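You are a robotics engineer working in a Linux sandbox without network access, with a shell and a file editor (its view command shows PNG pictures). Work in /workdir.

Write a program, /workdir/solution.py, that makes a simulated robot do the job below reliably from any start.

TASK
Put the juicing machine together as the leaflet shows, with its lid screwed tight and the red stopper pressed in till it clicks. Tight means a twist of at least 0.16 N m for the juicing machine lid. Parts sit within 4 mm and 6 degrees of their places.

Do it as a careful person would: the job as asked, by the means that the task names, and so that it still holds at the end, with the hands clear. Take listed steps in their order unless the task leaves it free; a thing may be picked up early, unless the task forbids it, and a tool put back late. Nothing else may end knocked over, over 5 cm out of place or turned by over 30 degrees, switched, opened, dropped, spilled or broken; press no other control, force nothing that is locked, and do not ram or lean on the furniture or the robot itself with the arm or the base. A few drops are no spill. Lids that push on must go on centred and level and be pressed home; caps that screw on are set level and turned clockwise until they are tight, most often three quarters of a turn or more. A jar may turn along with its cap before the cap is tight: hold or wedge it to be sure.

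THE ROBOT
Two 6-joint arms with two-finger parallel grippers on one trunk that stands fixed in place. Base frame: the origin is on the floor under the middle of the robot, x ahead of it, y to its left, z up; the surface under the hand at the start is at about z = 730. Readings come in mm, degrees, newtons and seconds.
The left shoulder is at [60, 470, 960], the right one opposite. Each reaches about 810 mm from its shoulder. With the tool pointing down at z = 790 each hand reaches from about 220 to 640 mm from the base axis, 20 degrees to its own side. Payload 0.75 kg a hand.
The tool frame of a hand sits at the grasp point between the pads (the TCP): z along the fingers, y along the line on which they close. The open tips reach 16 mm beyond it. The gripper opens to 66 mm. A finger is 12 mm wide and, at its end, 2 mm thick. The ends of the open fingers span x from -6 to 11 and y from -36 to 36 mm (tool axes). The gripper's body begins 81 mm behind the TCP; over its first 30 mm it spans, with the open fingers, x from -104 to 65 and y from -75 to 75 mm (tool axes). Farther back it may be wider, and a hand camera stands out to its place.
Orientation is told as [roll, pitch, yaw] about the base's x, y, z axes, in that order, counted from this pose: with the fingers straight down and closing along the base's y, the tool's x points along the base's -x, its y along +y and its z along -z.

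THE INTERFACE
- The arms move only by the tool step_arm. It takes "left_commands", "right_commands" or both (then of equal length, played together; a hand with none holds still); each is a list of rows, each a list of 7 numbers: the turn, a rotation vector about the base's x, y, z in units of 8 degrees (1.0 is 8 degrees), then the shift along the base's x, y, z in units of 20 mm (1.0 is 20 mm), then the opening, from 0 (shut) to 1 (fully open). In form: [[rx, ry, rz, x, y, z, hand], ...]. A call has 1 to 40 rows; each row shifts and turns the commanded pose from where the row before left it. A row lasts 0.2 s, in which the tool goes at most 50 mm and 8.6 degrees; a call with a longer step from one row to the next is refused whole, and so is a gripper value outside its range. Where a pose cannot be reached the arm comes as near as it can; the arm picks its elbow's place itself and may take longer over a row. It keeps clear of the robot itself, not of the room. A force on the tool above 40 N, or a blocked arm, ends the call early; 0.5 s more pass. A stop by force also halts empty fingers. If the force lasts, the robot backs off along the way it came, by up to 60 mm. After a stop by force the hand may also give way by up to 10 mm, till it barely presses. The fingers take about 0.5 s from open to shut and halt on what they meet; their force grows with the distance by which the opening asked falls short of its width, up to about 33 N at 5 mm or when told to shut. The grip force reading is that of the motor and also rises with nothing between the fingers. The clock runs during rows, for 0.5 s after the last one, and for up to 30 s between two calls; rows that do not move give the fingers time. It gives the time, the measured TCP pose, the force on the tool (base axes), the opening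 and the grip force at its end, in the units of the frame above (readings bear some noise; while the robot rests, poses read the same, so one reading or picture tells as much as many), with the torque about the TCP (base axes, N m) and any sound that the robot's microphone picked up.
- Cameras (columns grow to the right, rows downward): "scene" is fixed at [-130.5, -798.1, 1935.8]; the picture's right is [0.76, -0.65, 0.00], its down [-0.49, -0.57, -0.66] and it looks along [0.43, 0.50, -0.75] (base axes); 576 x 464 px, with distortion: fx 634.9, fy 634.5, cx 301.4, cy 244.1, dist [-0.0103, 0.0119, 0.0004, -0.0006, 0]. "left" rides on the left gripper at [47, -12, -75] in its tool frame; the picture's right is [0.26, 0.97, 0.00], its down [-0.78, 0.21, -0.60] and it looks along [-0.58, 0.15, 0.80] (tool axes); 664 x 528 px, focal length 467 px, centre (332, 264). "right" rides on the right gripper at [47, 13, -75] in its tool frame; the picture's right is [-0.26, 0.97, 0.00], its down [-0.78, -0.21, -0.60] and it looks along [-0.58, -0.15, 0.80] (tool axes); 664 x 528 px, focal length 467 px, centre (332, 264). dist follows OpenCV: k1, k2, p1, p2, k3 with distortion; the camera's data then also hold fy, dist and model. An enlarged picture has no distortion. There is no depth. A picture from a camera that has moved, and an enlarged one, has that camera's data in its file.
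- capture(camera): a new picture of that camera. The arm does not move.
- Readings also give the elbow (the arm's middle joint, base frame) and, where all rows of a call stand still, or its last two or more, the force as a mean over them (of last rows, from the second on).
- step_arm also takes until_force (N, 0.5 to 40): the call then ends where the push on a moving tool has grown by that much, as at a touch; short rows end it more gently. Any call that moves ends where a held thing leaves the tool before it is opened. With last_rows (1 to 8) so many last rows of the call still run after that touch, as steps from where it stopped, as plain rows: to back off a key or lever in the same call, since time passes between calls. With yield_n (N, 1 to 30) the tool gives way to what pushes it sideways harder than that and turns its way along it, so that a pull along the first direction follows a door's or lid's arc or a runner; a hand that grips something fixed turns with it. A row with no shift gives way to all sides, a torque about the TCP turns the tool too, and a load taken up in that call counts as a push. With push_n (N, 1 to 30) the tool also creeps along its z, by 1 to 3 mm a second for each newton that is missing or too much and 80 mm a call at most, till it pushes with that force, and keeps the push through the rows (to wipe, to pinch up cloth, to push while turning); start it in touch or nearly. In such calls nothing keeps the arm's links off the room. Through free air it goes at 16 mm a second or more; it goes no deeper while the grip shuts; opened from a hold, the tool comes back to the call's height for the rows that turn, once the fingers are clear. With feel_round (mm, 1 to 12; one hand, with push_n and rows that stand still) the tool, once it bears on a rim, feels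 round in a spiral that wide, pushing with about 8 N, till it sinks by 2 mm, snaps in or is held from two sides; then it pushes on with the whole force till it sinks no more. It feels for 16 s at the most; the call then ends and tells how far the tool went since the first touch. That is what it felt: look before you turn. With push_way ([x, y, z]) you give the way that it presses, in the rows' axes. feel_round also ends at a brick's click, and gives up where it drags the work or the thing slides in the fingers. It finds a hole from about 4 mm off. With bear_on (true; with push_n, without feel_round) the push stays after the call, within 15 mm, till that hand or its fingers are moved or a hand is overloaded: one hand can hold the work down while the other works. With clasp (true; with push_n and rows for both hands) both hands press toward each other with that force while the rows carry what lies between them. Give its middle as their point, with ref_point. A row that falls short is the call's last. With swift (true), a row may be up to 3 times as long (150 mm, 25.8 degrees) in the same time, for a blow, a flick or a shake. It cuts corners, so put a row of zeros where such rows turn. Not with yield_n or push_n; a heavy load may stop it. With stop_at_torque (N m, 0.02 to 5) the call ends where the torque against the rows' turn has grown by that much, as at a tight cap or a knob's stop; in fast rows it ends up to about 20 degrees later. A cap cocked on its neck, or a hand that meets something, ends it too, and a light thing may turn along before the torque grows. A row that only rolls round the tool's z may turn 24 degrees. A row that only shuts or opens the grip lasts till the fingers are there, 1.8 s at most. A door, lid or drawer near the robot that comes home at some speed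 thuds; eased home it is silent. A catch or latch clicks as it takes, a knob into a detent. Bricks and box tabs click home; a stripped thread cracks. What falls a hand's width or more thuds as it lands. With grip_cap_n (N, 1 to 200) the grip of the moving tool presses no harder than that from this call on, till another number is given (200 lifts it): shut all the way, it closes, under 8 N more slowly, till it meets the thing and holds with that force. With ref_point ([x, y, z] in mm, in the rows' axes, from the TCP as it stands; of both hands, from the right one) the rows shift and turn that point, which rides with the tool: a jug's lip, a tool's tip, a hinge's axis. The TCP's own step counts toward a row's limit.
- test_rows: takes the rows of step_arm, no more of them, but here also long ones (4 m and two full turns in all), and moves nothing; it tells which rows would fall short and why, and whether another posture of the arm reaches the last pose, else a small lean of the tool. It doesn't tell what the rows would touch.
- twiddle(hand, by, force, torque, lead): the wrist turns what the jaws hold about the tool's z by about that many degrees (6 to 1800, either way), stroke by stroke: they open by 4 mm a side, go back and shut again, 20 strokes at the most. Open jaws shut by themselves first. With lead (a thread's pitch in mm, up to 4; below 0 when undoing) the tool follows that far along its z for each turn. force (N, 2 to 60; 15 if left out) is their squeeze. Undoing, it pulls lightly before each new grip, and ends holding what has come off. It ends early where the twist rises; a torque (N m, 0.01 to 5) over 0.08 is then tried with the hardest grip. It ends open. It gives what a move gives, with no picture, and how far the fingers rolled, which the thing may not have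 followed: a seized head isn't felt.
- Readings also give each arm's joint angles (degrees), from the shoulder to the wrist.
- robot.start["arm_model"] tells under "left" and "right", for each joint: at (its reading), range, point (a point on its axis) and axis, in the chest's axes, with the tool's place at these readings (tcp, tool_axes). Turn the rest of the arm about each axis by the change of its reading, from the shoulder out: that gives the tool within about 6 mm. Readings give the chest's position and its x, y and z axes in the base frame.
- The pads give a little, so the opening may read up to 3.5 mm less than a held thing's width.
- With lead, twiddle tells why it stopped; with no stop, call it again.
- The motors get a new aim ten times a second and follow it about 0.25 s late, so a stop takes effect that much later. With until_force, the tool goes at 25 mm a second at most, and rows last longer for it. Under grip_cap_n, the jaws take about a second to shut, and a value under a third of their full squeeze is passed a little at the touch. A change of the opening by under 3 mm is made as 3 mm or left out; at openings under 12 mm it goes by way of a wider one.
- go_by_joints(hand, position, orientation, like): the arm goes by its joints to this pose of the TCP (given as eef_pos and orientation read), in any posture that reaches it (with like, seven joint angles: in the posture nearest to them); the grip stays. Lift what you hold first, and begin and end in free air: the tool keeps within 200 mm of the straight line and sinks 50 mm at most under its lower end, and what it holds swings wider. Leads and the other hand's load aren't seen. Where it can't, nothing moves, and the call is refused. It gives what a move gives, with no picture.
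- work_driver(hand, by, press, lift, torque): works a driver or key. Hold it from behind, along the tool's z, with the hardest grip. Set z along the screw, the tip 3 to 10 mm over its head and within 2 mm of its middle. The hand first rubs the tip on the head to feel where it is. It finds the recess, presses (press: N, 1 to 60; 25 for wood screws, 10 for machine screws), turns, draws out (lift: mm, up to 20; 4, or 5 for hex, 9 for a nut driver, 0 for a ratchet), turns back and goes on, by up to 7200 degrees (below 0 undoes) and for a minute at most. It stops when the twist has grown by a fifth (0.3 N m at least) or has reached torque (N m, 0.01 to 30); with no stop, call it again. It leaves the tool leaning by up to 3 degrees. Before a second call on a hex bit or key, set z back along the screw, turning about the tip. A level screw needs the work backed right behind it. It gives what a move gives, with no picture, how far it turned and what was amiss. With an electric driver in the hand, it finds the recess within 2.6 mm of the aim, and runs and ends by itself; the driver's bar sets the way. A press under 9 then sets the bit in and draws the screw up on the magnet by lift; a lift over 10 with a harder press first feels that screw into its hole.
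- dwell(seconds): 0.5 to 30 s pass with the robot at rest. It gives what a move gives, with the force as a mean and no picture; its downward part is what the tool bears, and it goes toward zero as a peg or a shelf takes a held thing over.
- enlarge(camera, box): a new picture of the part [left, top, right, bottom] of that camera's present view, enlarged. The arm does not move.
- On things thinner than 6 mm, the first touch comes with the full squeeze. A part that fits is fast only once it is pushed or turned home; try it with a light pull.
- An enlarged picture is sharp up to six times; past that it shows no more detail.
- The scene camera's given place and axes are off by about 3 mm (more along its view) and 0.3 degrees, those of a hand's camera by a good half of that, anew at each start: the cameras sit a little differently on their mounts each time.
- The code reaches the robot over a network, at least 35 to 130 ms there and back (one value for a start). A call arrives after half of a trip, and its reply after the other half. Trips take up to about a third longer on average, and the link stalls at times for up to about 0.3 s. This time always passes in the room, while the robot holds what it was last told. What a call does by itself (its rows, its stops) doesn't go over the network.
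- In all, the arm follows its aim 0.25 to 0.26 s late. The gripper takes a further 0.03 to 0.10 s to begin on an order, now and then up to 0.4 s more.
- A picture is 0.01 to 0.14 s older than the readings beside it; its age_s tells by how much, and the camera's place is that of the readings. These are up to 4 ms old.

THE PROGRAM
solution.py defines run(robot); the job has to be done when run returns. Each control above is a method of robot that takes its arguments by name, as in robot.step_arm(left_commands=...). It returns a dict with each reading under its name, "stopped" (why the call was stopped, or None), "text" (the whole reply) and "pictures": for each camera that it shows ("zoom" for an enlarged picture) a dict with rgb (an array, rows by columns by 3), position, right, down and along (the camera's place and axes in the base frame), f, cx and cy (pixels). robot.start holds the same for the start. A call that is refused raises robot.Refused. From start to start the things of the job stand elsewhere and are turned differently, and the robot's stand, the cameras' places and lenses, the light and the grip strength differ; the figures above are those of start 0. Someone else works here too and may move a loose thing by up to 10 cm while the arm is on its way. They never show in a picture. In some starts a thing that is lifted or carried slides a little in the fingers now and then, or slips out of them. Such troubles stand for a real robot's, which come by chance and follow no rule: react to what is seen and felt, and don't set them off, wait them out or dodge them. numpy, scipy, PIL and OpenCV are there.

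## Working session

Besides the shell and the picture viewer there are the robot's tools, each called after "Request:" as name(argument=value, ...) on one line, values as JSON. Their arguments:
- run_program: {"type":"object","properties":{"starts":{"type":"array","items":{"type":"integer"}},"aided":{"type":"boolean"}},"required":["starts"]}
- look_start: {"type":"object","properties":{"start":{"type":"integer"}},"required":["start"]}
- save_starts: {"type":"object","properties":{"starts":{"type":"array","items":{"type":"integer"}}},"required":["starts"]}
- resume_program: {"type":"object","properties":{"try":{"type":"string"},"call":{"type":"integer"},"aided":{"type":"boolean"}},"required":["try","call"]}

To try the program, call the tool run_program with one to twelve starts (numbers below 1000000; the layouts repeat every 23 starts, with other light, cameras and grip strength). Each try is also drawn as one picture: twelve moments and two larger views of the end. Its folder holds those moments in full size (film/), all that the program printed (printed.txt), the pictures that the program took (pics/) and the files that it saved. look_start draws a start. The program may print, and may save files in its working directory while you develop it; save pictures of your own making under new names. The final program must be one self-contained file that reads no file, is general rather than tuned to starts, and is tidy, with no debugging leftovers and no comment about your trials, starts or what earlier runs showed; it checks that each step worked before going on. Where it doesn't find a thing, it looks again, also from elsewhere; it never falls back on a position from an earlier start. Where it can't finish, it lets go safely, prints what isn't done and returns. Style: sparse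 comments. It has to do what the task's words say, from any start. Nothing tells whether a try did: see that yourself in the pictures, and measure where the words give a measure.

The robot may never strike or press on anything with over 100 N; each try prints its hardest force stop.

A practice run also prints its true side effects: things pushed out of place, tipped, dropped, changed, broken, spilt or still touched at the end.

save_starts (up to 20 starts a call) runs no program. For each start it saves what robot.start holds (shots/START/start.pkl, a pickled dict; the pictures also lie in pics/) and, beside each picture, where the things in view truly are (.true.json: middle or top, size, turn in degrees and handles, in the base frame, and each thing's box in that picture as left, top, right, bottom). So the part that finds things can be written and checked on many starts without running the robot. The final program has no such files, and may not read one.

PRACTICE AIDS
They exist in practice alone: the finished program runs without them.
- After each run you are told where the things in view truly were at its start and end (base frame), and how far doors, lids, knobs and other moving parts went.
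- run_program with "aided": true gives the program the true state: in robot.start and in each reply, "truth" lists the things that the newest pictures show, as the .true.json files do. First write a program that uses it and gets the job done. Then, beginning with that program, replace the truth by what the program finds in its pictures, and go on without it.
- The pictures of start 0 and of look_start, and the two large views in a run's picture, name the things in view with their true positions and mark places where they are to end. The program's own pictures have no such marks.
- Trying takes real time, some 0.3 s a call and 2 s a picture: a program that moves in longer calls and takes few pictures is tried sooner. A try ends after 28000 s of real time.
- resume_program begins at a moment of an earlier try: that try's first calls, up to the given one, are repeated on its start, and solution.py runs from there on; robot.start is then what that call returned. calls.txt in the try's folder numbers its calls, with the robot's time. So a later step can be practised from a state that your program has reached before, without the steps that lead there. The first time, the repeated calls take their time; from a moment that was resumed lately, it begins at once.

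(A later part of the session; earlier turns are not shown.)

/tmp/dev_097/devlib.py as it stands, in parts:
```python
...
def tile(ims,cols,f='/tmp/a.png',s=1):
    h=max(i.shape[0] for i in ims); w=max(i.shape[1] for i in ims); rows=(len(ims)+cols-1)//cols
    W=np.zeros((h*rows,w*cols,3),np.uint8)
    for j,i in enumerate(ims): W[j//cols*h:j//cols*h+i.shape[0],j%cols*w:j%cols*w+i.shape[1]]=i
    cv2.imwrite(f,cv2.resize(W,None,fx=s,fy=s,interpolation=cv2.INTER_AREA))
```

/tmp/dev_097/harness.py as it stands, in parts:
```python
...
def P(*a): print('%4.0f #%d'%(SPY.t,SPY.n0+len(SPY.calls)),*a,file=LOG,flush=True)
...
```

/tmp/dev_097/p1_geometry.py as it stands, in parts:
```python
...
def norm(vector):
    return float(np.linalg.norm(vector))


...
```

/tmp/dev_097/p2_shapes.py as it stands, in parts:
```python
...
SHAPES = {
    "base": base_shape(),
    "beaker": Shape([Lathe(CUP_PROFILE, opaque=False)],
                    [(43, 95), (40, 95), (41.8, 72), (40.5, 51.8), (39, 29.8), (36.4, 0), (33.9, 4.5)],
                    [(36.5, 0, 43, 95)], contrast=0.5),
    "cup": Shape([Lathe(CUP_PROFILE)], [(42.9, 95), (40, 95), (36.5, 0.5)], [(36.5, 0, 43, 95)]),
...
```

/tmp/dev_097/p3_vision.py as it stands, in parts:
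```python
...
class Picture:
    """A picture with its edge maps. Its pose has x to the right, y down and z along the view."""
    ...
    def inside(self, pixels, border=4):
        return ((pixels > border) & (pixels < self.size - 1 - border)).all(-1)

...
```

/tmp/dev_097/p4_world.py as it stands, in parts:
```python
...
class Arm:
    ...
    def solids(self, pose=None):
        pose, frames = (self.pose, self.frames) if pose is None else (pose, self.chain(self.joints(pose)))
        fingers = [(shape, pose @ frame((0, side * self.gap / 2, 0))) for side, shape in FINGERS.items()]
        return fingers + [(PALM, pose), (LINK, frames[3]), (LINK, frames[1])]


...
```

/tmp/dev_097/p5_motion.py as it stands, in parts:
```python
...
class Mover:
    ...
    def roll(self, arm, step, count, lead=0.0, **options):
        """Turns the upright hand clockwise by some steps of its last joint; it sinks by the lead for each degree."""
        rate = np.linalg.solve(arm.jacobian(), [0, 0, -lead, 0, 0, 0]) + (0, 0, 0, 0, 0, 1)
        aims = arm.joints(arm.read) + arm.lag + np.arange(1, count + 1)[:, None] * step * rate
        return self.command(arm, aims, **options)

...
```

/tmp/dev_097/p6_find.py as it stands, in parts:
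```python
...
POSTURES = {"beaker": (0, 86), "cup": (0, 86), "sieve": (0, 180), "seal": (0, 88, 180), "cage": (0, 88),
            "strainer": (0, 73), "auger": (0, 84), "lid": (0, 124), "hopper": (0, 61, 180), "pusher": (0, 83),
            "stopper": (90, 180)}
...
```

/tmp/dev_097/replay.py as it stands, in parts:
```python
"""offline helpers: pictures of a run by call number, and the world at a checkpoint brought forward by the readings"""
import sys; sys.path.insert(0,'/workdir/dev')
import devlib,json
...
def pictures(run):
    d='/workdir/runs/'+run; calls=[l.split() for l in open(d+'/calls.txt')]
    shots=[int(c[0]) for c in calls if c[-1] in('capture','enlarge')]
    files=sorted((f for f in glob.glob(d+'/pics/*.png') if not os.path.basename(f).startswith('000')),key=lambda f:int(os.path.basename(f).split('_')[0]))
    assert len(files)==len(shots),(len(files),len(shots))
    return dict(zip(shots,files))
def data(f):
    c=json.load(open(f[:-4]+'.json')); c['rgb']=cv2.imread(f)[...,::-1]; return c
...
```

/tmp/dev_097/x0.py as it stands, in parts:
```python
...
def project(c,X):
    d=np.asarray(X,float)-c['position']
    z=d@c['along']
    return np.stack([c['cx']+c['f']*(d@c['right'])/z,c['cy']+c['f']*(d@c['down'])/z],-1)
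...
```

```bash
cd /workdir && sed -n 600,920p dev/p7_job.py
```

```text
        tree = cKDTree(np.concatenate([carry(body.pose, body.shape.skin(SKIN_STEP))[:, :2] for body in bodies]))
        sides = [np.linspace(a, b, int(norm(b - a) / 8) + 2) for a, b in self.base.shape.lines if a[2] < 5]
        rim = carry(self.base.pose, np.concatenate(sides))[:, :2] + steps[..., None, :2]
        return tree.query(rim, distance_upper_bound=30)[0].min(-1)

    def best_pull(self, arm):
        """The shift of the base after which this arm can point straight down at it, and how awkward that is."""
        lengths = np.arange(0, 300, 5)
        steps = lengths[:, None] * np.array([polar(1, angle) for angle in range(0, 360, 3)])[:, None]
        gaps = np.minimum.accumulate(self.gaps(steps, self.trays)[:, 1:], axis=1)
        steps = steps[:, :-1]
        places = self.base.place + steps
        near, far = (np.linalg.norm((places - each.shoulder)[..., :2], axis=2) for each in (arm, self.world.other(arm)))
        excess = [(16 - gaps) / 2, (near - 525) / 6, (far - 595) / 12, (375 - places[..., 0]) / 8]
        cost = (np.maximum(excess, 0) ** 2).sum(0) + (steps[..., 1] / 50) ** 2 + lengths[:-1] / 500
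        return steps.reshape(-1, 3)[cost.argmin()], cost.min()

    def place_base(self):
        """Has the base stand square where one arm can point straight down at it and the other can reach into it."""
        for _ in range(4):
            pulls = {arm: self.best_pull(arm) for arm in self.arms.values()}
            arm = min(pulls, key=lambda arm: pulls[arm][1] + 5 * (norm(pulls[arm][0]) > 25))
            far = norm((self.base.place - self.world.other(arm).shoulder)[:2])
            if norm(pulls[arm][0]) <= (25 if far < 613 else 12) and abs(self.heading) < 15:
                break
            self.make_room(pulls[arm][0])
            self.pull_base(arm)

    def make_room(self, step):
        """Moves loose parts out of the base's way."""
        for body in (self.things[name] for name in self.todo):
            if not body.parent and self.gaps(np.linspace(0, 1.1, 30)[:, None] * step, [body]).min() < 16:
                self.eyes.inspect(body)
                self.move(body)

    def way_to_move(self, arm, body):
        """How awkward it is for this arm to move the part, and the hold; best is one that stands it up."""
        if toppled(body):
            hold, _, cost = self.hands.choose(arm, body, Seat(None, frame(self.hands.free_spots(arm, body)[0])))
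            if np.isfinite(cost):
                return cost, hold
        hold, _, cost = self.hands.choose(arm, body)
        return cost + 100 * toppled(body), hold

    def move(self, body):
        """Moves a loose part to a better place on the table. One that is too far for its arm goes to the other."""
        for body.grip in [grips[body.name] for grips in (GRIPS, RESCUES) if body.name in grips]:
            ways = {arm: self.way_to_move(arm, body) for arm in self.arms.values()}
            arm = min(ways, key=lambda arm: ways[arm][0] + AWKWARD * (arm is not self.owner[body.name]))
            cost, hold = ways[arm]
            if np.isfinite(cost):
                break
        else:
            raise Failure(f"no way to hold the {body.name}")
        self.owner[body.name] = arm
        self.eyes.park(self.world.other(arm))
        self.hands.pick(arm, body, hold)
        self.hands.set_aside(arm)

    def take_collar(self, arm):
        """Grips the base where a pull leaves it square, with the other hand watching. Returns the hold."""
        base, grip, other = self.base, GRIPS["base"], self.world.other(arm)
        holds, step = spun(COLLAR)[:, None] @ grip.poses, self.best_pull(arm)[0]
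        space = Space(self.world, arm, [base, other], grip.gap)
        ends = [pose @ holds for pose in (base.pose, shifted(base.pose, step))]
        cost = 2 * grip.cost + sum(space.cost(poses, shifted(poses, UP * 40)) for poses in ends)
        # Unless it is held on the side to which it goes, the base swings round.
        swing = norm(step) * wrapped(bearing(step) - self.heading - COLLAR) / 200
        cost += ((self.heading + swing[:, None]) / 7.5) ** 2
        if not np.isfinite(cost.min()):
            raise Failure("no way to hold the base")
        best = np.unravel_index(cost.argmin(), cost.shape)
        self.eyes.view(other, np.array([(base.place[0] + 330) / 2, base.place[1], TABLE + 100]), 90, (32, 45), base,
                       [poses[best] for poses in ends])
        self.eyes.confirm(base, [other])
        self.hands.approach(arm, base, holds[best], grip.gap, UP, 26)
        self.mover.jaws(arm, 0)
        return holds[best]

    def pull_base(self, arm):
        """Draws the base nearer by its collar, till it is there, swings round or slips out of the fingers."""
        world, mover, base, other = self.world, self.mover, self.base, self.world.other(arm)
        hold = self.take_collar(arm)
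        height, askew, drag, stalls = arm.place[2], max(abs(self.heading) + 4, 12), 10.0, 0
        for _ in range(30):
            step = self.best_pull(arm)[0]
            arrived = norm(step) < (16 if stalls else 6) and abs(self.heading) < 12
            if arrived or abs(self.heading) > askew or arm.gap < 2:
                break
            step = unit(step) * min(norm(step), 22)
            # The waist is weak, so a base that sticks is rocked along the arm's own line.
            step = step + (stalls > 0) * (-1) ** stalls * 14 * unit((arm.shoulder - arm.place) * (1, 1, 0))
            steer, before = about("z", np.clip(-self.heading, -4, 4)), arm.place
            point = base.place + step + steer @ (before - base.place)
            aim = frame(np.r_[point[:2], height], steer @ (base.pose @ hold)[:3, :3])
            mover.strain(arm, aim, drag * unit(step) + 8 * UP)
            moved = (arm.place - before) * (1, 1, 0)
            stalls = stalls + 1 if moved @ step < 0.25 * norm(step) ** 2 else 0
            drag = np.clip(norm(arm.force[:2]), 8, 25)
            base.local = shifted(base.pose, moved)
            world.loosen(base, np.r_[3, 3, 0, 0, 0, 2 * DEG])
            world.look("scene", base.place + UP * 60, 400)
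            world.look(other.name)
        mover.relax(arm)
        mover.jaws(arm, GRIPS["base"].gap)
        mover.straight(arm, shifted(arm.pose, UP * 50))
        world.loosen(base, np.r_[2, 2, 0, 0, 0, 1 * DEG])
        world.seen.discard(base)
        self.eyes.confirm(base, [other])

    def seat_for(self, arm, body):
        """A far hand has to slant, which leaves it no room deep in the bowl; it lets the seal slide down the shaft."""
        seat = self.seats[body.name]
        if body.name == "seal" and norm((self.base.place - arm.shoulder)[:2]) > 550:
            return Seat(seat.below, seat.local, seat.top, seat.gates[:1], engaged=37, floor=32)
        return seat

    def find(self, body):
        """Finds a loose part. One that is nowhere on the table may have fallen into its place."""
        try:
            self.eyes.inspect(body)
        except Missing:
            self.look_into(body)

    def look_into(self, body):
        seat = self.seats[body.name]
        for arm in self.arms.values():
            self.eyes.view(arm, carry(seat.pose, body.shape.middle), 70, (50, 38, 62))
        body.local = shifted(seat.pose, UP * (seat.gates[0] + 1))
        self.follow(body)

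    def bring(self, body):
        """Takes the part from where it is to its seat."""
        hands = self.hands
        for moves in range(3):
            arm, body.grip = self.owner[body.name], GRIPS[body.name]
            seat = self.seat_for(arm, body)
            if body.parent is None or body.vague:
                self.find(body)
            if self.seated(body) or self.ready_to_press(body):
                return
            hold, planned, cost = hands.choose(arm, body, seat)
            if cost < AWKWARD * (1 + 3 * moves):
                break
            self.move(body)
        else:
            raise Failure(f"no way to bring the {body.name} to its place")
        busy = [shifted(planned, UP * height) for height in (seat.gates[-1], seat.floor)]
        busy += [shifted(planned, UP * seat.top + hover(arm, seat))]
        busy += [shifted(body.pose @ hold, UP * height) for height in (0, 70)]
        self.eyes.watch(self.world.other(arm), body, shifted(seat.pose, UP * seat.gates[-1]), busy)
        self.eyes.confirm(self.base, [self.world.other(arm)])
        hands.pick(arm, body, hold)
        hands.lower(arm, seat, planned)
        hands.release(arm)

    def locate(self, body, drop):
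        """Finds the part on the machine: most likely it has sunk by this much, or else it is caught on the way."""
        seat, start = self.seats[body.name], body.pose
        height = seat.offset(body)[1]
        arms = sorted(self.arms.values(), key=lambda arm: norm(arm.place - body.middle))
        likely = shifted(levelled(start) if height - drop < 3 else start, -UP * drop)
        guesses = [(likely, spread(1.5, 2)), (start, spread(3, 4))]
        guesses += [(shifted(start, UP * (gate - height)), spread(3, 4)) for gate in seat.gates if gate < height]
        self.eyes.doubt(seat.below)

        def share(guess):
            self.world.put(body, *guess, self.base)
            return self.eyes.examine(body, arms)

        if share(guesses[0]) < PLAIN and share(max(guesses, key=share)) * body.shape.contrast < 0.3:
            self.fell(body, start[:3, 3])
            raise Failure(f"cannot see the {body.name} on the machine")

    def follow(self, body):
        """Finds a part that has been let go over its seat; one that needs pressing stops short."""
        seat = self.seats[body.name]
        height = seat.offset(body)[1]
        self.locate(body, max(height - seat.gates[-1], 0) if body.name in PRESSES else height)

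    def fell(self, body, point):
        """The part is likely on the table below this point, any way up."""
        self.eyes.assume(body, frame((*point[:2], floor_under(self.world, point[None])[0])) @ resting(body))
        body.fallen = True

    def seated(self, body):
        aside, height, tilt = self.seats[body.name].offset(body)
        return aside < 3.5 and -LID_TRAVEL - 3 < height < 2.5 and tilt < max(4, 120 / body.shape.size)

    def ready_to_press(self, body):
        seat = self.seats[body.name]
        aside, height, tilt = seat.offset(body)
        return body.name in PRESSES and aside < 4.5 and -3 < height < seat.gates[0] - 3 and tilt < 30

    def press_home(self, body):
        """The stopper has to click. The seal is silent: it is pressed till it sinks no more."""
        seat = self.seats[body.name]
        for _ in range(4):
            aside, height, _ = seat.offset(body)
            if self.world.clicked() or aside > 4.5:
                break
            self.hands.press(body, seat)
            self.locate(body, height)
            if height - seat.offset(body)[1] < 3:
                break
        if body.name == "stopper" and not self.world.clicked():
            raise Failure("the stopper does not click")

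    def tighten(self, lid):
        turned = self.hands.screw(lid)
        self.world.loosen(self.things["bowl"], np.r_[1, 1, 0, 0, 0, 3 * DEG])
        self.locate(lid, min(turned / LID_TURN, 1) * LID_TRAVEL)
        if self.seats["lid"].offset(lid)[1] > 2 - LID_TRAVEL:
            raise Failure("the lid is not screwed down")

    def install(self, body):
        """Does whatever is still missing for the part to sit in its place."""
        name, seat = body.name, self.seats[body.name]
        if "bowl" in self.todo:
            self.place_base()
        if not (body.parent and (self.seated(body) or self.ready_to_press(body))):
            self.world.heard = ""
            self.bring(body)
            self.follow(body)
        if name in PRESSES:
            self.press_home(body)
        if not (self.seated(body) or name == "stopper" and seat.offset(body)[1] < 4):
            raise Failure(f"the {name} is not seated")
        if name == "lid":
            self.tighten(body)

    def review(self):
        """Looks again at the parts that stand loosely on the machine; one that is gone is due again."""
        for name in ("pusher", "hopper", "sieve", "beaker", "cup"):
            body, arm = self.things[name], self.arms["left" if name == "cup" else "right"]
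            if name not in self.todo and body not in self.world.seen:
                self.eyes.view(arm, body.middle, 70, (42, 28, 55), body)
                if body not in self.world.seen and self.eyes.examine(body, [arm]) < SEEN / 2:
                    self.world.attach(body, None)
                    self.todo.insert(0, name)

    def recover(self):
        """Frees the hands after a step that went wrong, and finds the base again if it has been moved."""
        for arm in self.arms.values():
            if arm.opening == 0:
                self.mover.relax(arm)
            if arm.load and not self.hands.holding(arm):
                self.dropped(arm)
            elif arm.opening == 0 and not arm.load:
                self.mover.jaws(arm, min(arm.gap + 20, FULL_GAP), grip_cap_n=200)
                self.mover.straight(arm, shifted(arm.pose, UP * 40), 50)
        moved = self.base.vague
        if moved:
            self.eyes.inspect(self.base)
        for arm in self.arms.values():
            if arm.load:
                self.hands.set_aside(arm)
        if moved:
            self.review()

    def dropped(self, arm):
        """The load is out of the fingers: it is either on the machine or on the table below the hand."""
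        body = arm.load
        self.hands.release(arm)
        if self.seats[body.name].offset(body)[0] < 20:
            self.follow(body)
        else:
            self.fell(body, body.place)

    def attempt(self, step, *arguments):
        try:
            step(*arguments)
            return True
        except (Failure, self.world.robot.Refused, ValueError, cv2.error) as failure:
            print(f"setback: {failure}")
            return False

    def persist(self, step):
        if not any(self.attempt(self.recover) and self.attempt(step) for _ in range(ATTEMPTS)):
            raise Failure(f"gave up after {ATTEMPTS} attempts")

    def next_part(self):
        self.install(self.things[self.todo[0]])
        self.todo.pop(0)

    def stand_back(self):
        for arm in self.arms.values():
            self.eyes.view(arm, self.base.place + UP * 190, 110, (35, 25, 45), self.base)

    def assemble(self):
        self.persist(self.eyes.survey)
        for _ in range(3):
            while self.todo:
                self.persist(self.next_part)
            self.persist(self.stand_back)
            self.persist(self.review)
            if not self.todo:
                return
        raise Failure("the parts do not stay in their places")

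    def withdraw(self):
        """Leaves unfinished work with the hands empty and out of the way."""
        self.attempt(self.recover)
        for arm in self.arms.values():
            if arm.load:
                self.attempt(self.hands.let_down, arm)
            self.attempt(self.eyes.park, arm)


def run(robot):
    job = Job(robot)
    try:
        job.assemble()
    except Failure as failure:
        print(failure)
        job.withdraw()
    print("not done: " + ", ".join(job.todo) if job.todo else "the juicing machine is put together")
```

View /workdir/runs/098_start269/film.png

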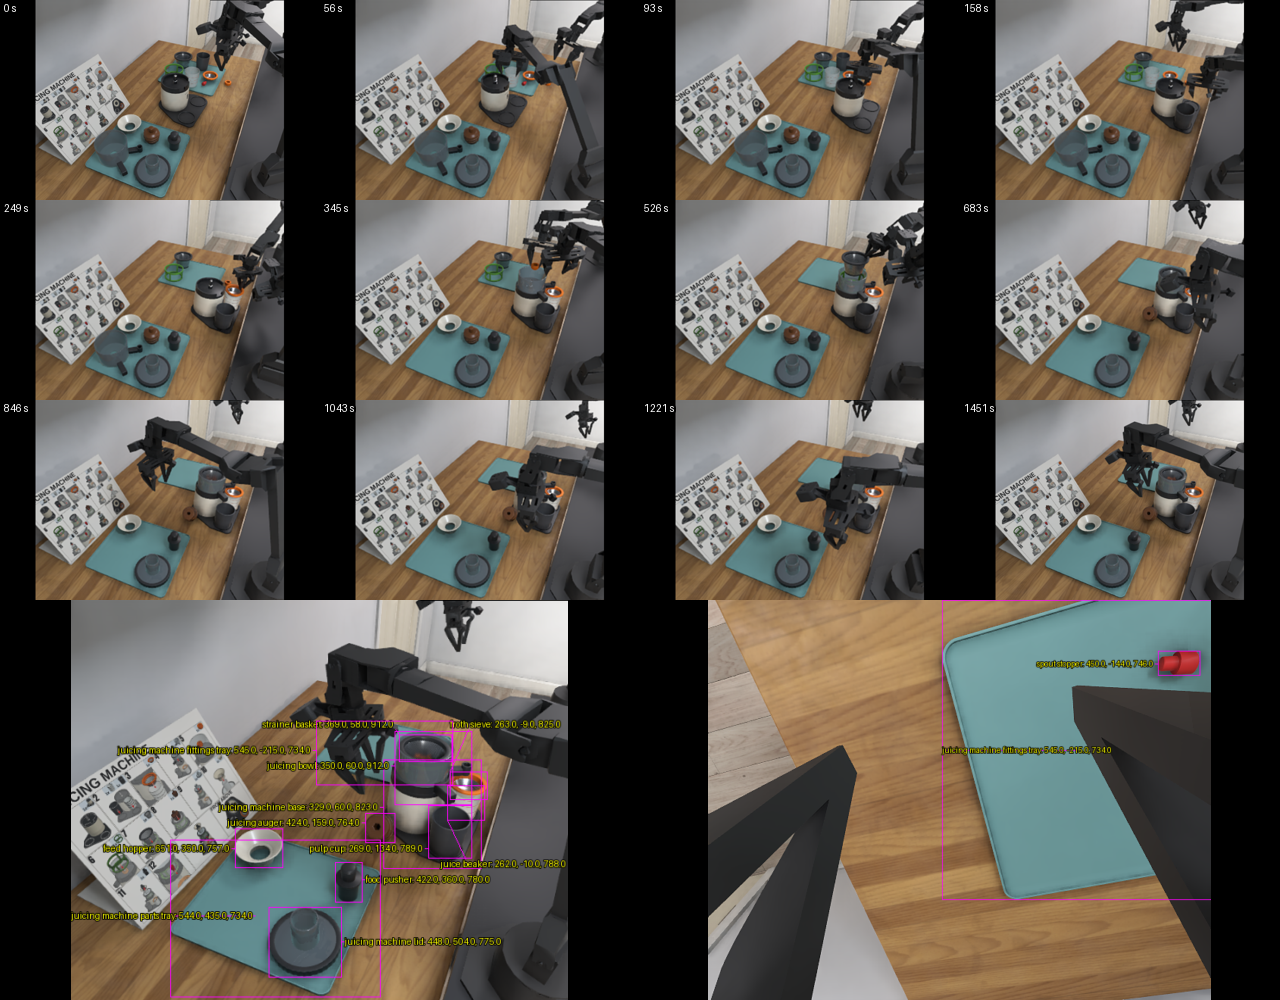

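```bash
cd /workdir && awk '$2>575 && $2<790' runs/098_start269/calls.txt | awk '{printf "%s:%s:%s ", $1, $2, substr($4,1,3)}'; echo; cat dev/r5.py dev/r6.py | head -60; python3 - <<'E'
import sys; sys.path.insert(0,'/workdir/dev')
from replay import *
F=pictures('098_start269'); calls={int(l.split()[0]):float(l.split()[1]) for l in open('/workdir/runs/098_start269/calls.txt')}
ims=[]
for c,f in F.items():
    if 590<calls[c]<800:
        p=Picture(data(f)); px,d=p.project(p.pose,np.array([424,159,764.]))
        if d>0 and p.inside(px,0):
            im=cv2.imread(f); im=cv2.resize(im,(332,264),interpolation=cv2.INTER_AREA); cv2.putText(im,'%d %s'%(c,f.split('_')[-1][:-4]),(4,16),0,0.55,(0,255,255),2); ims.append(im)
print(len(ims)); tile(ims[:20],5)
E
```

```text
566:575.9:ste 567:577.1:ste 568:578.9:ste 569:578.9:cap 570:579.2:enl 571:582.1:ste 572:583.3:ste 573:584.5:ste 574:586.5:ste 575:588.5:ste 576:593.8:ste 577:593.9:cap 578:594.1:enl 579:599.0:ste 580:599.1:cap 581:599.4:enl 582:604.2:ste 583:604.3:cap 584:607.3:ste 585:607.4:cap 586:610.0:ste 587:610.0:cap 588:610.3:enl 589:614.8:ste 590:614.9:cap 591:615.2:enl 592:619.9:ste 593:620.0:cap 594:622.4:ste 595:622.4:cap 596:625.1:ste 597:625.2:cap 598:625.5:enl 599:630.0:ste 600:630.0:cap 601:630.3:enl 602:636.3:ste 603:636.3:cap 604:636.6:enl 605:641.1:ste 606:641.1:cap 607:641.5:enl 608:647.3:ste 609:647.4:cap 610:647.6:enl 611:652.1:ste 612:652.2:cap 613:652.5:cap 614:655.4:ste 615:655.6:cap 616:655.9:enl 617:661.5:ste 618:661.6:cap 619:661.9:enl 620:666.5:ste 621:666.5:cap 622:666.8:enl 623:672.5:ste 624:672.6:cap 625:672.9:enl 626:678.1:ste 627:678.2:cap 628:678.5:enl 629:683.2:ste 630:683.3:cap 631:683.6:enl 632:687.9:ste 633:688.0:cap 634:688.3:enl 635:694.1:ste 636:694.1:cap 637:694.4:enl 638:699.5:ste 639:699.6:cap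 640:699.9:enl 641:704.6:ste 642:704.7:cap 643:704.9:enl 644:711.0:ste 645:711.0:cap 646:711.3:enl 647:716.2:ste 648:716.3:cap 649:716.5:enl 650:721.4:ste 651:721.5:cap 652:724.1:ste 653:724.2:cap 654:726.8:ste 655:726.9:cap 656:727.1:enl 657:732.7:ste 658:732.8:cap 659:733.0:enl 660:738.5:ste 661:738.6:cap 662:743.7:ste 663:743.8:cap 664:744.1:cap 665:744.4:cap 666:744.6:enl 667:744.9:cap 668:745.1:cap 669:745.4:enl 670:745.7:cap 671:745.9:cap 672:746.2:enl 673:746.5:cap 674:746.7:cap 675:747.1:enl 676:747.4:cap 677:747.7:cap 678:747.9:enl 679:750.6:ste 680:750.7:cap 681:751.0:enl 682:755.3:ste 683:755.4:cap 684:755.7:enl 685:760.0:ste 686:760.1:cap 687:760.4:enl 688:766.0:ste 689:766.1:cap 690:766.4:cap 691:770.1:ste 692:770.2:cap 693:770.5:enl 694:775.5:ste 695:775.6:cap 696:776.1:enl 697:780.7:ste 698:780.8:cap 699:781.1:enl 700:786.0:ste 701:786.1:cap 702:786.4:enl 
"""practice only: goes on in an unaided try, with the part last seen at a given place"""
import sys; sys.path.insert(0,'/workdir/dev')
from harness import *
def run(robot):
    job=afresh(robot,246,'seal',413)
    def go():
        for _ in range(2):
            for n in ('scene','left','right'): job.world.look(n)
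        b=job.things['seal']; job.eyes.assume(b,frame((380,-301,TRAY))); b.vague=False
        devlib.ATTEMPTS=4
        job.persist(job.next_part)
    guarded(go,job)
"""practice only: the robot first puts a small part by the stand, forgets that, and fetches it again"""
import sys; sys.path.insert(0,'/workdir/dev')
from harness import *
import harness
def run(robot):
    job=begin(robot)
    def go():
        job.persist(job.eyes.survey)
        k=int(job.base.place[0])%3; arm=job.arms['right']; h,m=job.hands,job.mover
        for name,(x,y) in (('seal',((183,-350),(200,-400),(188,-260))[k]),('stopper',((192,-260),(186,-300),(200,-380))[k])):
            b=job.things[name]; job.eyes.inspect(b)
            b.grip=Grip(0,16,35.5,49,(45,),force=4,spare=()) if name=='seal' else Grip(0,24,21.8,42,(45,),spare=())
            hold,_,c=h.choose(arm,b)
            if not np.isfinite(c): P("EXC no test grip",name); continue
            h.pick(arm,b,hold); b.grip=GRIPS[name]
            lie=b.pose.copy(); lie[:2,3]-=b.middle[:2]; lie=shifted(lie,-UP*carry(lie,b.shape.corners)[:,2].min())
            poses=frame((x,y,TABLE))@spun(np.arange(0,360,5))@lie@inverse(b.local)
            p=poses[poses[:,0,2].argmin()]
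            m.travel(arm,shifted(p,np.array([60,0,30]))); m.reach(arm,shifted(p,np.array([40,0,6])),1); job.eyes.examine(b,[arm])
            m.reach(arm,shifted(p,UP*4),1,speed=30); m.reach(arm,shifted(p,UP*1),1,speed=30); h.release(arm)
            m.straight(arm,shifted(arm.pose,np.array([50,0,50]))); job.eyes.examine(b,[arm]); P('PUT',name,harness.SPY.truth[name]['centre'],harness.SPY.truth[name]['tilt'])
            job.eyes.park(arm); job.eyes.assume(b,frame((x+65,y+20,TABLE))@resting(b)); b.vague=False
            def fetch():
                b.grip=GRIPS[name]; job.find(b); job.move(b)
            devlib.ATTEMPTS=2; job.attempt(job.persist,fetch); job.eyes.examine(b,[arm]); P('GOT',name,harness.SPY.truth[name]['centre'],harness.SPY.truth[name]['tilt'])
    guarded(go,job)
50
```

View /tmp/a.png

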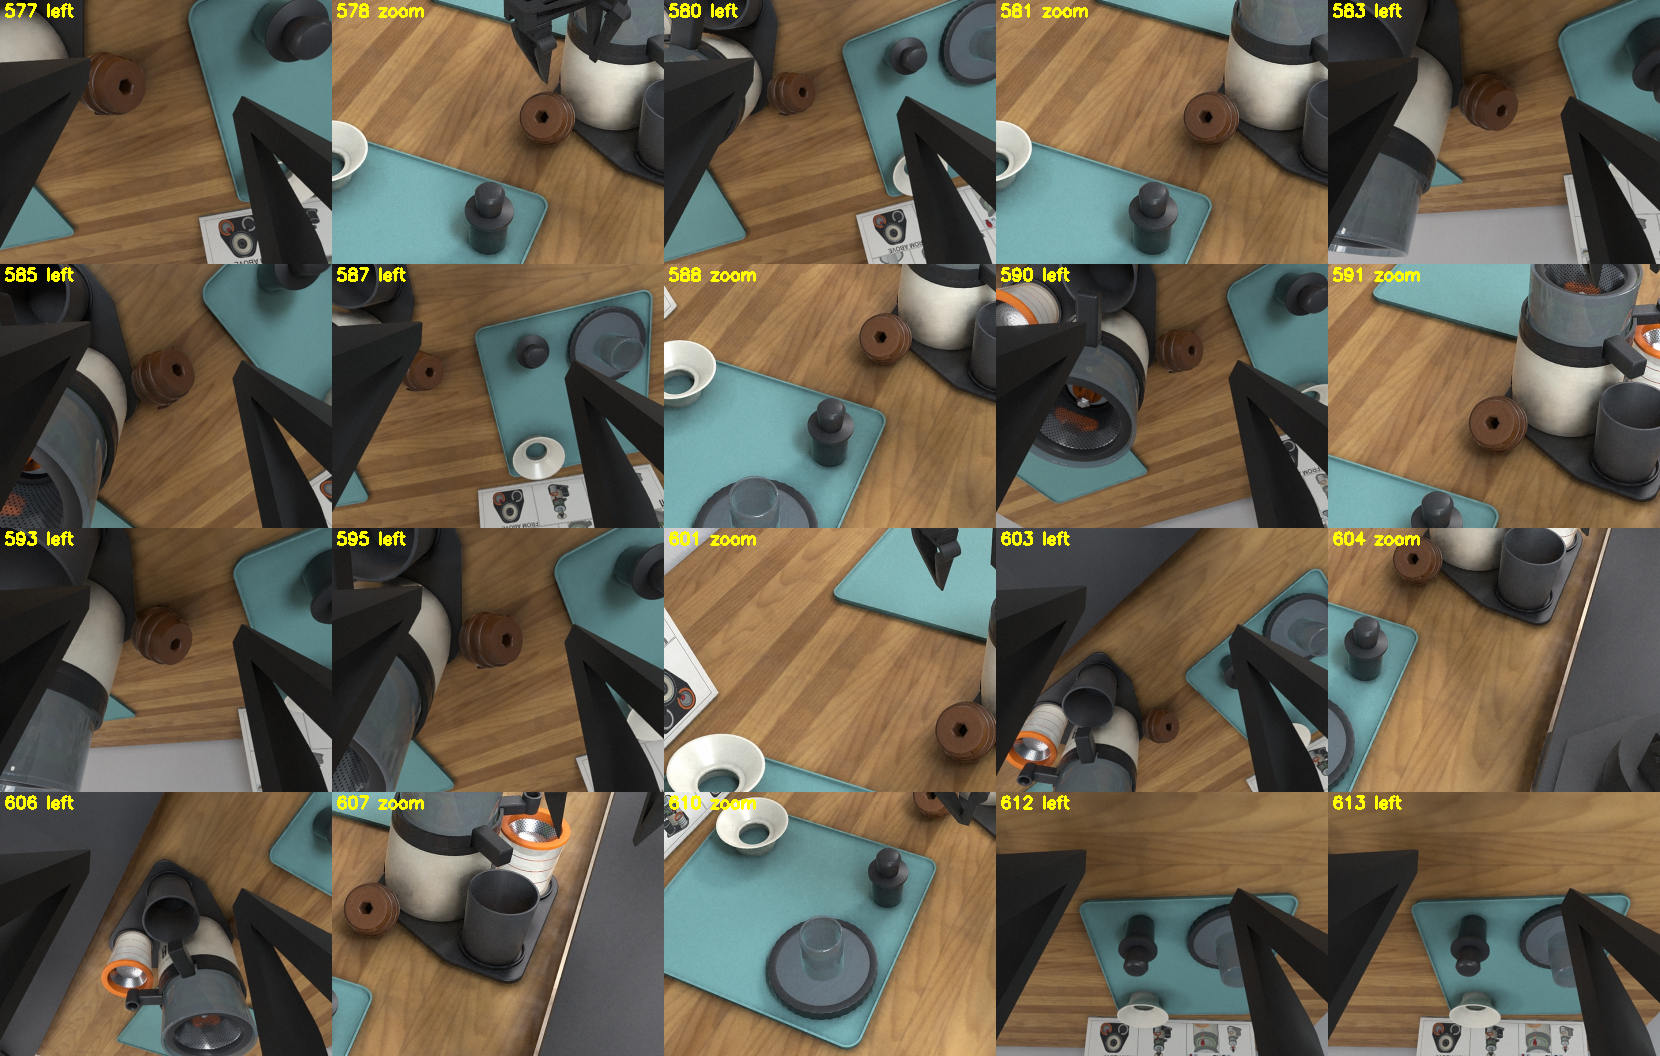

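```bash
cd /workdir/dev && python3 - <<'E'
from devlib import *
from scipy.spatial import ConvexHull
from matplotlib.path import Path
E
python3 - <<'E'
import sys; sys.path.insert(0,'/workdir/dev')
from devlib import *
from scipy.spatial import ConvexHull
import inspect
print([k for k in vars(SHAPES['auger'].solids[0])])
for n in POSTURES:
    sh=SHAPES[n]; prof=[s.profile for s in sh.solids if hasattr(s,'profile')]
    m=mz=0
    for p in prof:
        p=np.array(p,float)
        if len(p)<3: continue
        im=np.zeros((1000,800),np.uint8); cv2.fillPoly(im,[np.int32(p*10)],1); z,r=np.nonzero(im); m+=r.sum(); mz+=(r*z).sum()/10
    c=np.array([0,mz/m]); P=np.concatenate(prof); P=np.r_[P,P*(-1,1)]; H=ConvexHull(P); v=P[H.vertices]; out=[]
    for a,b in zip(v,np.roll(v,-1,0)):
        d=b-a; L=norm(d); t=(c-a)@d/L; nrm=np.array([d[1],-d[0]])/L
        if nrm[0]>-1e-6 and -4<t<L+4: out.append('%.0f(%.0f,%.0f)'%(np.degrees(np.arccos(-nrm[1])),t,L-t))
    print(n,'com %.0f'%c[1],*out,'have',POSTURES[n])
E
grep -n "class Lathe" -A32 p1_geometry.py | head -60; cat r3.py r4.py | head -70
```

```text
['profile', 'at', 'opaque']
beaker com 41 180(43,43) 0(36,36) 86(38,57) have (0, 86)
cup com 41 180(43,43) 0(36,36) 86(38,57) have (0, 86)
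sieve com 18 0(25,25) 52(-2,35) 180(46,46) have (0, 180)
seal com 11 180(19,19) 0(15,15) 54(0,6) 88(5,9) have (0, 88, 180)
cage com 26 0(47,47) 88(23,29) 180(58,58) have (0, 88)
strainer com 43 180(59,59) 0(30,30) 73(29,41) have (0, 73)
auger com 31 0(26,26) 78(25,6) 87(-0,20) 129(7,29) 169(2,9) have (0, 84)
lid com 23 0(70,70) 123(45,34) 180(27,27) have (0, 124)
hopper com 23 62(5,44) 180(53,53) 0(31,31) have (0, 61, 180)
pusher com 40 3(2,19) 83(36,15) 179(12,1) have (0, 83)
stopper com 19 180(9,9) 0(7,7) 73(16,-2) 90(5,11) 133(-0,3) have (90, 180)
118:class Lathe:
119-    """A surface of revolution about an upright axis, given by its (radius, height) profile."""
120-
121-    def __init__(self, profile, at=(0, 0), opaque=True):
122-        self.profile = np.array(profile, float)
123-        self.at = np.r_[at[:2], 0.0]
124-        self.opaque = opaque
125-
126-    def hides(self, eye, rays, ends):
127-        eye = eye - self.at
128-        (r0, z0), (r1, z1) = self.profile[:-1].T, self.profile[1:].T
129-        z1 = np.where(abs(z1 - z0) < 0.02, z0 + 0.02, z1)
130-        slope = (r1 - r0) / (z1 - z0)
131-        start, rate = r0 + slope * (eye[2] - z0), slope * rays[:, 2:]
132-        a = (rays[:, :2] ** 2).sum(1)[:, None] - rate ** 2
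133-        b = (rays[:, :2] @ eye[:2])[:, None] - start * rate
134-        square = b * b - a * (eye[:2] @ eye[:2] - start ** 2)
135-        root, a = np.sqrt(np.maximum(square, 0)), np.where(abs(a) < 1e-9, 1e-9, a)
136-        hit = np.zeros(len(rays), bool)
137-        for t in ((-b - root) / a, (-b + root) / a):
138-            z = eye[2] + t * rays[:, 2:]
139-            hit |= ((square > 0) & (t > 0) & (t < ends[:, None]) & ((z - z0) * (z - z1) <= 0)).any(1)
140-        return hit
141-
142-    def skin(self, step):
143-        points = []
144-        for start, end in zip(self.profile[:-1], self.profile[1:]):
145-            for radius, z in np.linspace(start, end, int(norm(end - start) / step) + 2):
146-                angle = np.linspace(0, 2 * np.pi, int(2 * np.pi * radius / step) + 1, endpoint=False)
147-                points.append(np.stack([radius * np.cos(angle), radius * np.sin(angle), z + 0 * angle], 1))
148-        return np.concatenate(points) + self.at
149-
150-    def corners(self):
"""practice only: resumes just after a drop that is listed in the log of an earlier try"""
import sys; sys.path.insert(0,'/workdir/dev')
from harness import *
import harness,re
def case(robot):
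    for d in sorted(glob.glob('/workdir/runs/0[7-9]*_start*'))[::-1]:
        if not os.path.exists(d+'/calls.pkl'): continue
        for l in open(d+'/log.txt'):
            w=l.split()
            if len(w)>3 and w[2]=='INJECT' and abs(float(w[0])-robot.start['time'])<1.5:
                calls=pickle.load(open(d+'/calls.pkl','rb')); n=int(w[1][1:]); r=calls[n-1][2]
                if norm(np.subtract(r['left_eef_pos'],robot.start['left_eef_pos']))+norm(np.subtract(r['right_eef_pos'],robot.start['right_eef_pos']))<6: return int(d.split('start')[1]),w[3],n
def run(robot):
    number,name,call=case(robot); job=afresh(robot,number,name,call)
    class Lost(Exception): pass
    _li=Job.look_into
    def li(j,b):
        try: _li(j,b); P('IN SEAT',b.name)
        except Failure: raise Lost()
    Job.look_into=li
    def go():
        b=job.things[name]; arm=min(job.arms.values(),key=lambda a:a.gap); at=arm.place.copy(); P('INJECTED',name,at)
        for _ in range(2):
            for n in ('scene','left','right'): job.world.look(n)
        job.fell(b,at); devlib.ATTEMPTS=4
        job.persist(job.next_part)
    guarded(go,job)
"""practice only: installs the next part from the checkpoint of an earlier try at which the run is resumed"""
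import sys; sys.path.insert(0,'/workdir/dev')
from harness import *
def case(robot):
    for d in sorted(glob.glob('/workdir/runs/0[7-9]*_start*'))[::-1]:
        if not os.path.exists(d+'/calls.pkl'): continue
        for l in open(d+'/log.txt'):
            w=l.split()
            if len(w)>3 and w[2]=='CHECKPOINT' and w[3] in SEATS and abs(float(w[0])-robot.start['time'])<1.5:
                f=d+'/ck_%s.pkl'%w[3]; old=pickle.load(open(f,'rb'))[1]
                if sum(norm(a.read[:3,3]-robot.start[n+'_eef_pos']) for n,a in old.arms.items())<6: return f,w[3]
def run(robot):
    f,name=case(robot); job=begin(robot,f); job.todo=job.todo[job.todo.index(name)+1:]
    guarded(lambda:job.persist(job.next_part),job)Traceback (most recent call last):
  File "<stdin>", line 3, in <module>
ModuleNotFoundError: No module named 'matplotlib'
```

```bash
cd /workdir && cmp solution.py /tmp/solution_098.py && echo same && cat dev/p5_motion.py | sed -n 1,130p
```

```text
same
# ---------------------------------------------------------------- moving

CAMERA = Shape([Hull(box((30, 65), (-25, 25), (-100, -65)))])
LEAFLET = Shape([Hull(box((205, 210), (-260, 220), (0, 260)))])
SKIN_STEP = 5.0
EASY_RANGE = JOINT_RANGE + [(10, -10), (10, -10), (17, -10), (10, -10), (10, -10), (10, -10)]
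OUT_OF_REACH = "out of reach"
STIFFNESS = np.array([1170, 2400, 3700, 1100, 3000, 170])  # N mm for each degree that a joint lags


class Failure(Exception):
    """A step did not work out."""


class Missing(Failure):
    """A thing is nowhere on the table."""


class Blocked(Failure):
    """A hand cannot get to where it is wanted."""


def length_of(start, end):
    twist = twist_between(start, end)
    return max(norm(twist[:3]), norm(twist[3:]) / DEG * 5)


def beyond(across, above):
    """The distance from a block, given how far a point lies past its side and past its top."""
    return np.hypot(np.maximum(across, 0), np.maximum(above, 0)) + np.minimum(np.maximum(across, above), 0)


class Space:
    """The room as one arm has to mind it, with its jaws at some gap and with some load."""

    def __init__(self, world, arm, ignore=(), gap=None, busy=()):
        self.arm, other = arm, world.other(arm)
        fine = [(body.shape, body.pose) for body in world.known()
                if body not in ignore and body.parent is not arm and "tray" not in body.name]
        coarse = [] if other in ignore else other.solids() + [solid for pose in busy for solid in other.solids(pose)]
        tray = world.things["left tray"]
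        if tray.local is not None:
            coarse.append((LEAFLET, tray.pose))
        self.tree = cKDTree(np.concatenate([carry(pose, shape.skin(SKIN_STEP)) for shape, pose in fine]
                                           + [carry(pose, shape.skin(14.0)) for shape, pose in coarse]),
                            balanced_tree=False, compact_nodes=False)
        gap = arm.gap if gap is None else gap
        self.hand = np.concatenate([shape.skin(7.0) + (0, side * gap / 2, 0) for side, shape in FINGERS.items()]
                                   + [PALM.skin(11.0), CAMERA.skin(11.0)])
        if arm.load and arm.load not in ignore:
            self.hand = np.r_[self.hand, carry(arm.load.local, arm.load.shape.skin(8.0))]

    def clearance(self, joints, enough=30.0):
        frames = self.arm.chain(np.atleast_2d(joints))
        points = np.concatenate([carry_all(frames[5], self.hand), carry_all(frames[3], LINK.skin(25.0))], 1)
        distance = self.tree.query(points, distance_upper_bound=enough)[0]
        x, y, z = np.moveaxis(points, 2, 0)
        stand = beyond(x - STAND_FRONT, np.maximum(z - STAND_TOP, STAND_BOTTOM - z))
        pedestal = beyond(np.hypot(x - 60, np.abs(y) - 470) - 120, z - 880)
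        return np.minimum(np.min([distance, z - TABLE + 3, stand, pedestal], axis=(0, 2)), enough)

    def cost(self, *stations, margin=16.0):
        """How awkward each way of working is, given the tool poses that it takes; infinite if it cannot be done."""
        slack = np.min([self.arm.slack(poses) for poses in stations], axis=0)
        cost = np.where(slack > 2, (np.maximum(14 - slack, 0) / 5) ** 2, np.inf)
        fit = np.isfinite(cost)
        if fit.any():
            clear = np.min([self.clearance(self.arm.joints(poses[fit]), margin) for poses in stations], axis=0)
            squeeze = ((margin - clear) / 5) ** 2 + np.maximum(margin - 11 - clear, 0) ** 2
            cost[fit] += np.where(clear > margin - 14, squeeze, np.inf)
        return cost

    def swept(self, start, end):
        count = int((np.abs(end - start) * (10, 10, 8, 3, 4, 2.2)).max() / 18) + 2
        return np.linspace(start, end, count)

    def way_out(self, joints, margin):
        """Joint angles that lead straight out of a tight spot, as far as that helps."""
        arm, pose = self.arm, self.arm.chain(joints)[5]
        best = self.clearance(joints, margin)[0], joints[None]
        inward = unit((arm.shoulder - pose[:3, 3]) * (1, 1, 0))
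        for way in (UP, -pose[:3, 2], unit(UP + 0.4 * inward), inward):
            if best[0] >= margin:
                break
            poses = shifted(pose, np.arange(0, 170, 12)[:, None] * way)
            path = arm.joints(poses)
            clear = self.clearance(path, margin)
            usable = np.cumprod((clear > clear[0] - 2) & (arm.slack(poses) > min(arm.slack(pose) - 1, 7)))
            last = (clear * usable).argmax()
            if clear[last] > best[0] + 1:
                best = clear[last], path[:last + 1]
        return best[1]

    def route(self, start, end, rng, margin):
        """Joint angles from start to end along which everything keeps clear; None if there are none."""
        arm = self.arm
        leaving, entering = self.way_out(start, margin), self.way_out(end, margin)
        start, end = leaving[-1], entering[-1]
        ends = self.clearance([start, end], margin)
        between = arm.chain(start + rng.choice([0, 0, 0.25, 0.5, 0.75, 1, 1], (90, 1)) * (end - start))[5]
        back = between[:, :3, 3] - arm.shoulder
        back = -back / np.linalg.norm(back, axis=1)[:, None] * (1, 1, 0) * rng.random((90, 1)) ** 2 * 220
        rise = UP * rng.random((90, 1)) ** 1.5 * 260
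        detours = arm.joints(shifted(between, back + rise + rng.normal(0, 20, (90, 3))))
        detours = np.clip(detours - arm.offsets, *EASY_RANGE.T) + arm.offsets
        nodes = np.r_[[start, end], detours[self.clearance(detours, margin) >= margin]]
        cost = np.linalg.norm((nodes[:, None] - nodes) * (3, 3, 2, 1, 1, 0.7), axis=2) + 8
        passed = {}
        for _ in range(250):
            before = dijkstra(cost, indices=1, return_predecessors=True)[1]
            if before[0] < 0:
                break
            path = [0]
            while path[-1] != 1:
                path.append(before[path[-1]])
            for i, j in zip(path, path[1:]):
                if (i, j) not in passed:
                    sweep = self.swept(nodes[i], nodes[j])
                    steps = np.arange(len(sweep))
                    needed = np.minimum(ends[0] - 1.5 + 2 * steps if i == 0 else margin,
                                        ends[1] - 1.5 + 2 * steps[::-1] if j == 1 else margin)
                    passed[i, j] = (self.clearance(sweep, margin) >= np.minimum(needed, margin)).all()
                if not passed[i, j]:
                    cost[i, j] = cost[j, i] = 0
                    break
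            else:
                legs = [self.swept(nodes[i], nodes[j])[1:] for i, j in zip(path, path[1:])]
                return np.concatenate([leaving[1:], *legs, entering[-2::-1]])
        return None
```

```bash
cd /workdir && python3 - <<'E'
import sys; sys.path.insert(0,'/workdir/dev')
from replay import *
F=pictures('098_start269'); ims=[]
for c in (577,583,585,595,578,591):
    p=Picture(data(F[c])); im=cv2.imread(F[c])
    g={577:(228,168),583:(322,204),585:(328,226),595:(320,224),578:(373,206),591:(293,280)}[c]
    x,y=g; ims.append(cv2.resize((255*(im[max(y-85,0):y+85,x-85:x+85]/255.)**.7).astype(np.uint8),(425,425),interpolation=cv2.INTER_CUBIC))
tile(ims,3)
E
grep -l "auger" runs/0[7-9]*/log.txt >/dev/null; grep -h "true.*auger\|auger.*true" runs/0[6-9]*/log.txt | grep -o "tilt [0-9]* yaw\|true tilt [0-9.]*" | awk '{print ($1=="tilt")?$2:$3}' | sort -n | uniq -c | awk '$2>40' | head -30
```

```text
     10 81
```

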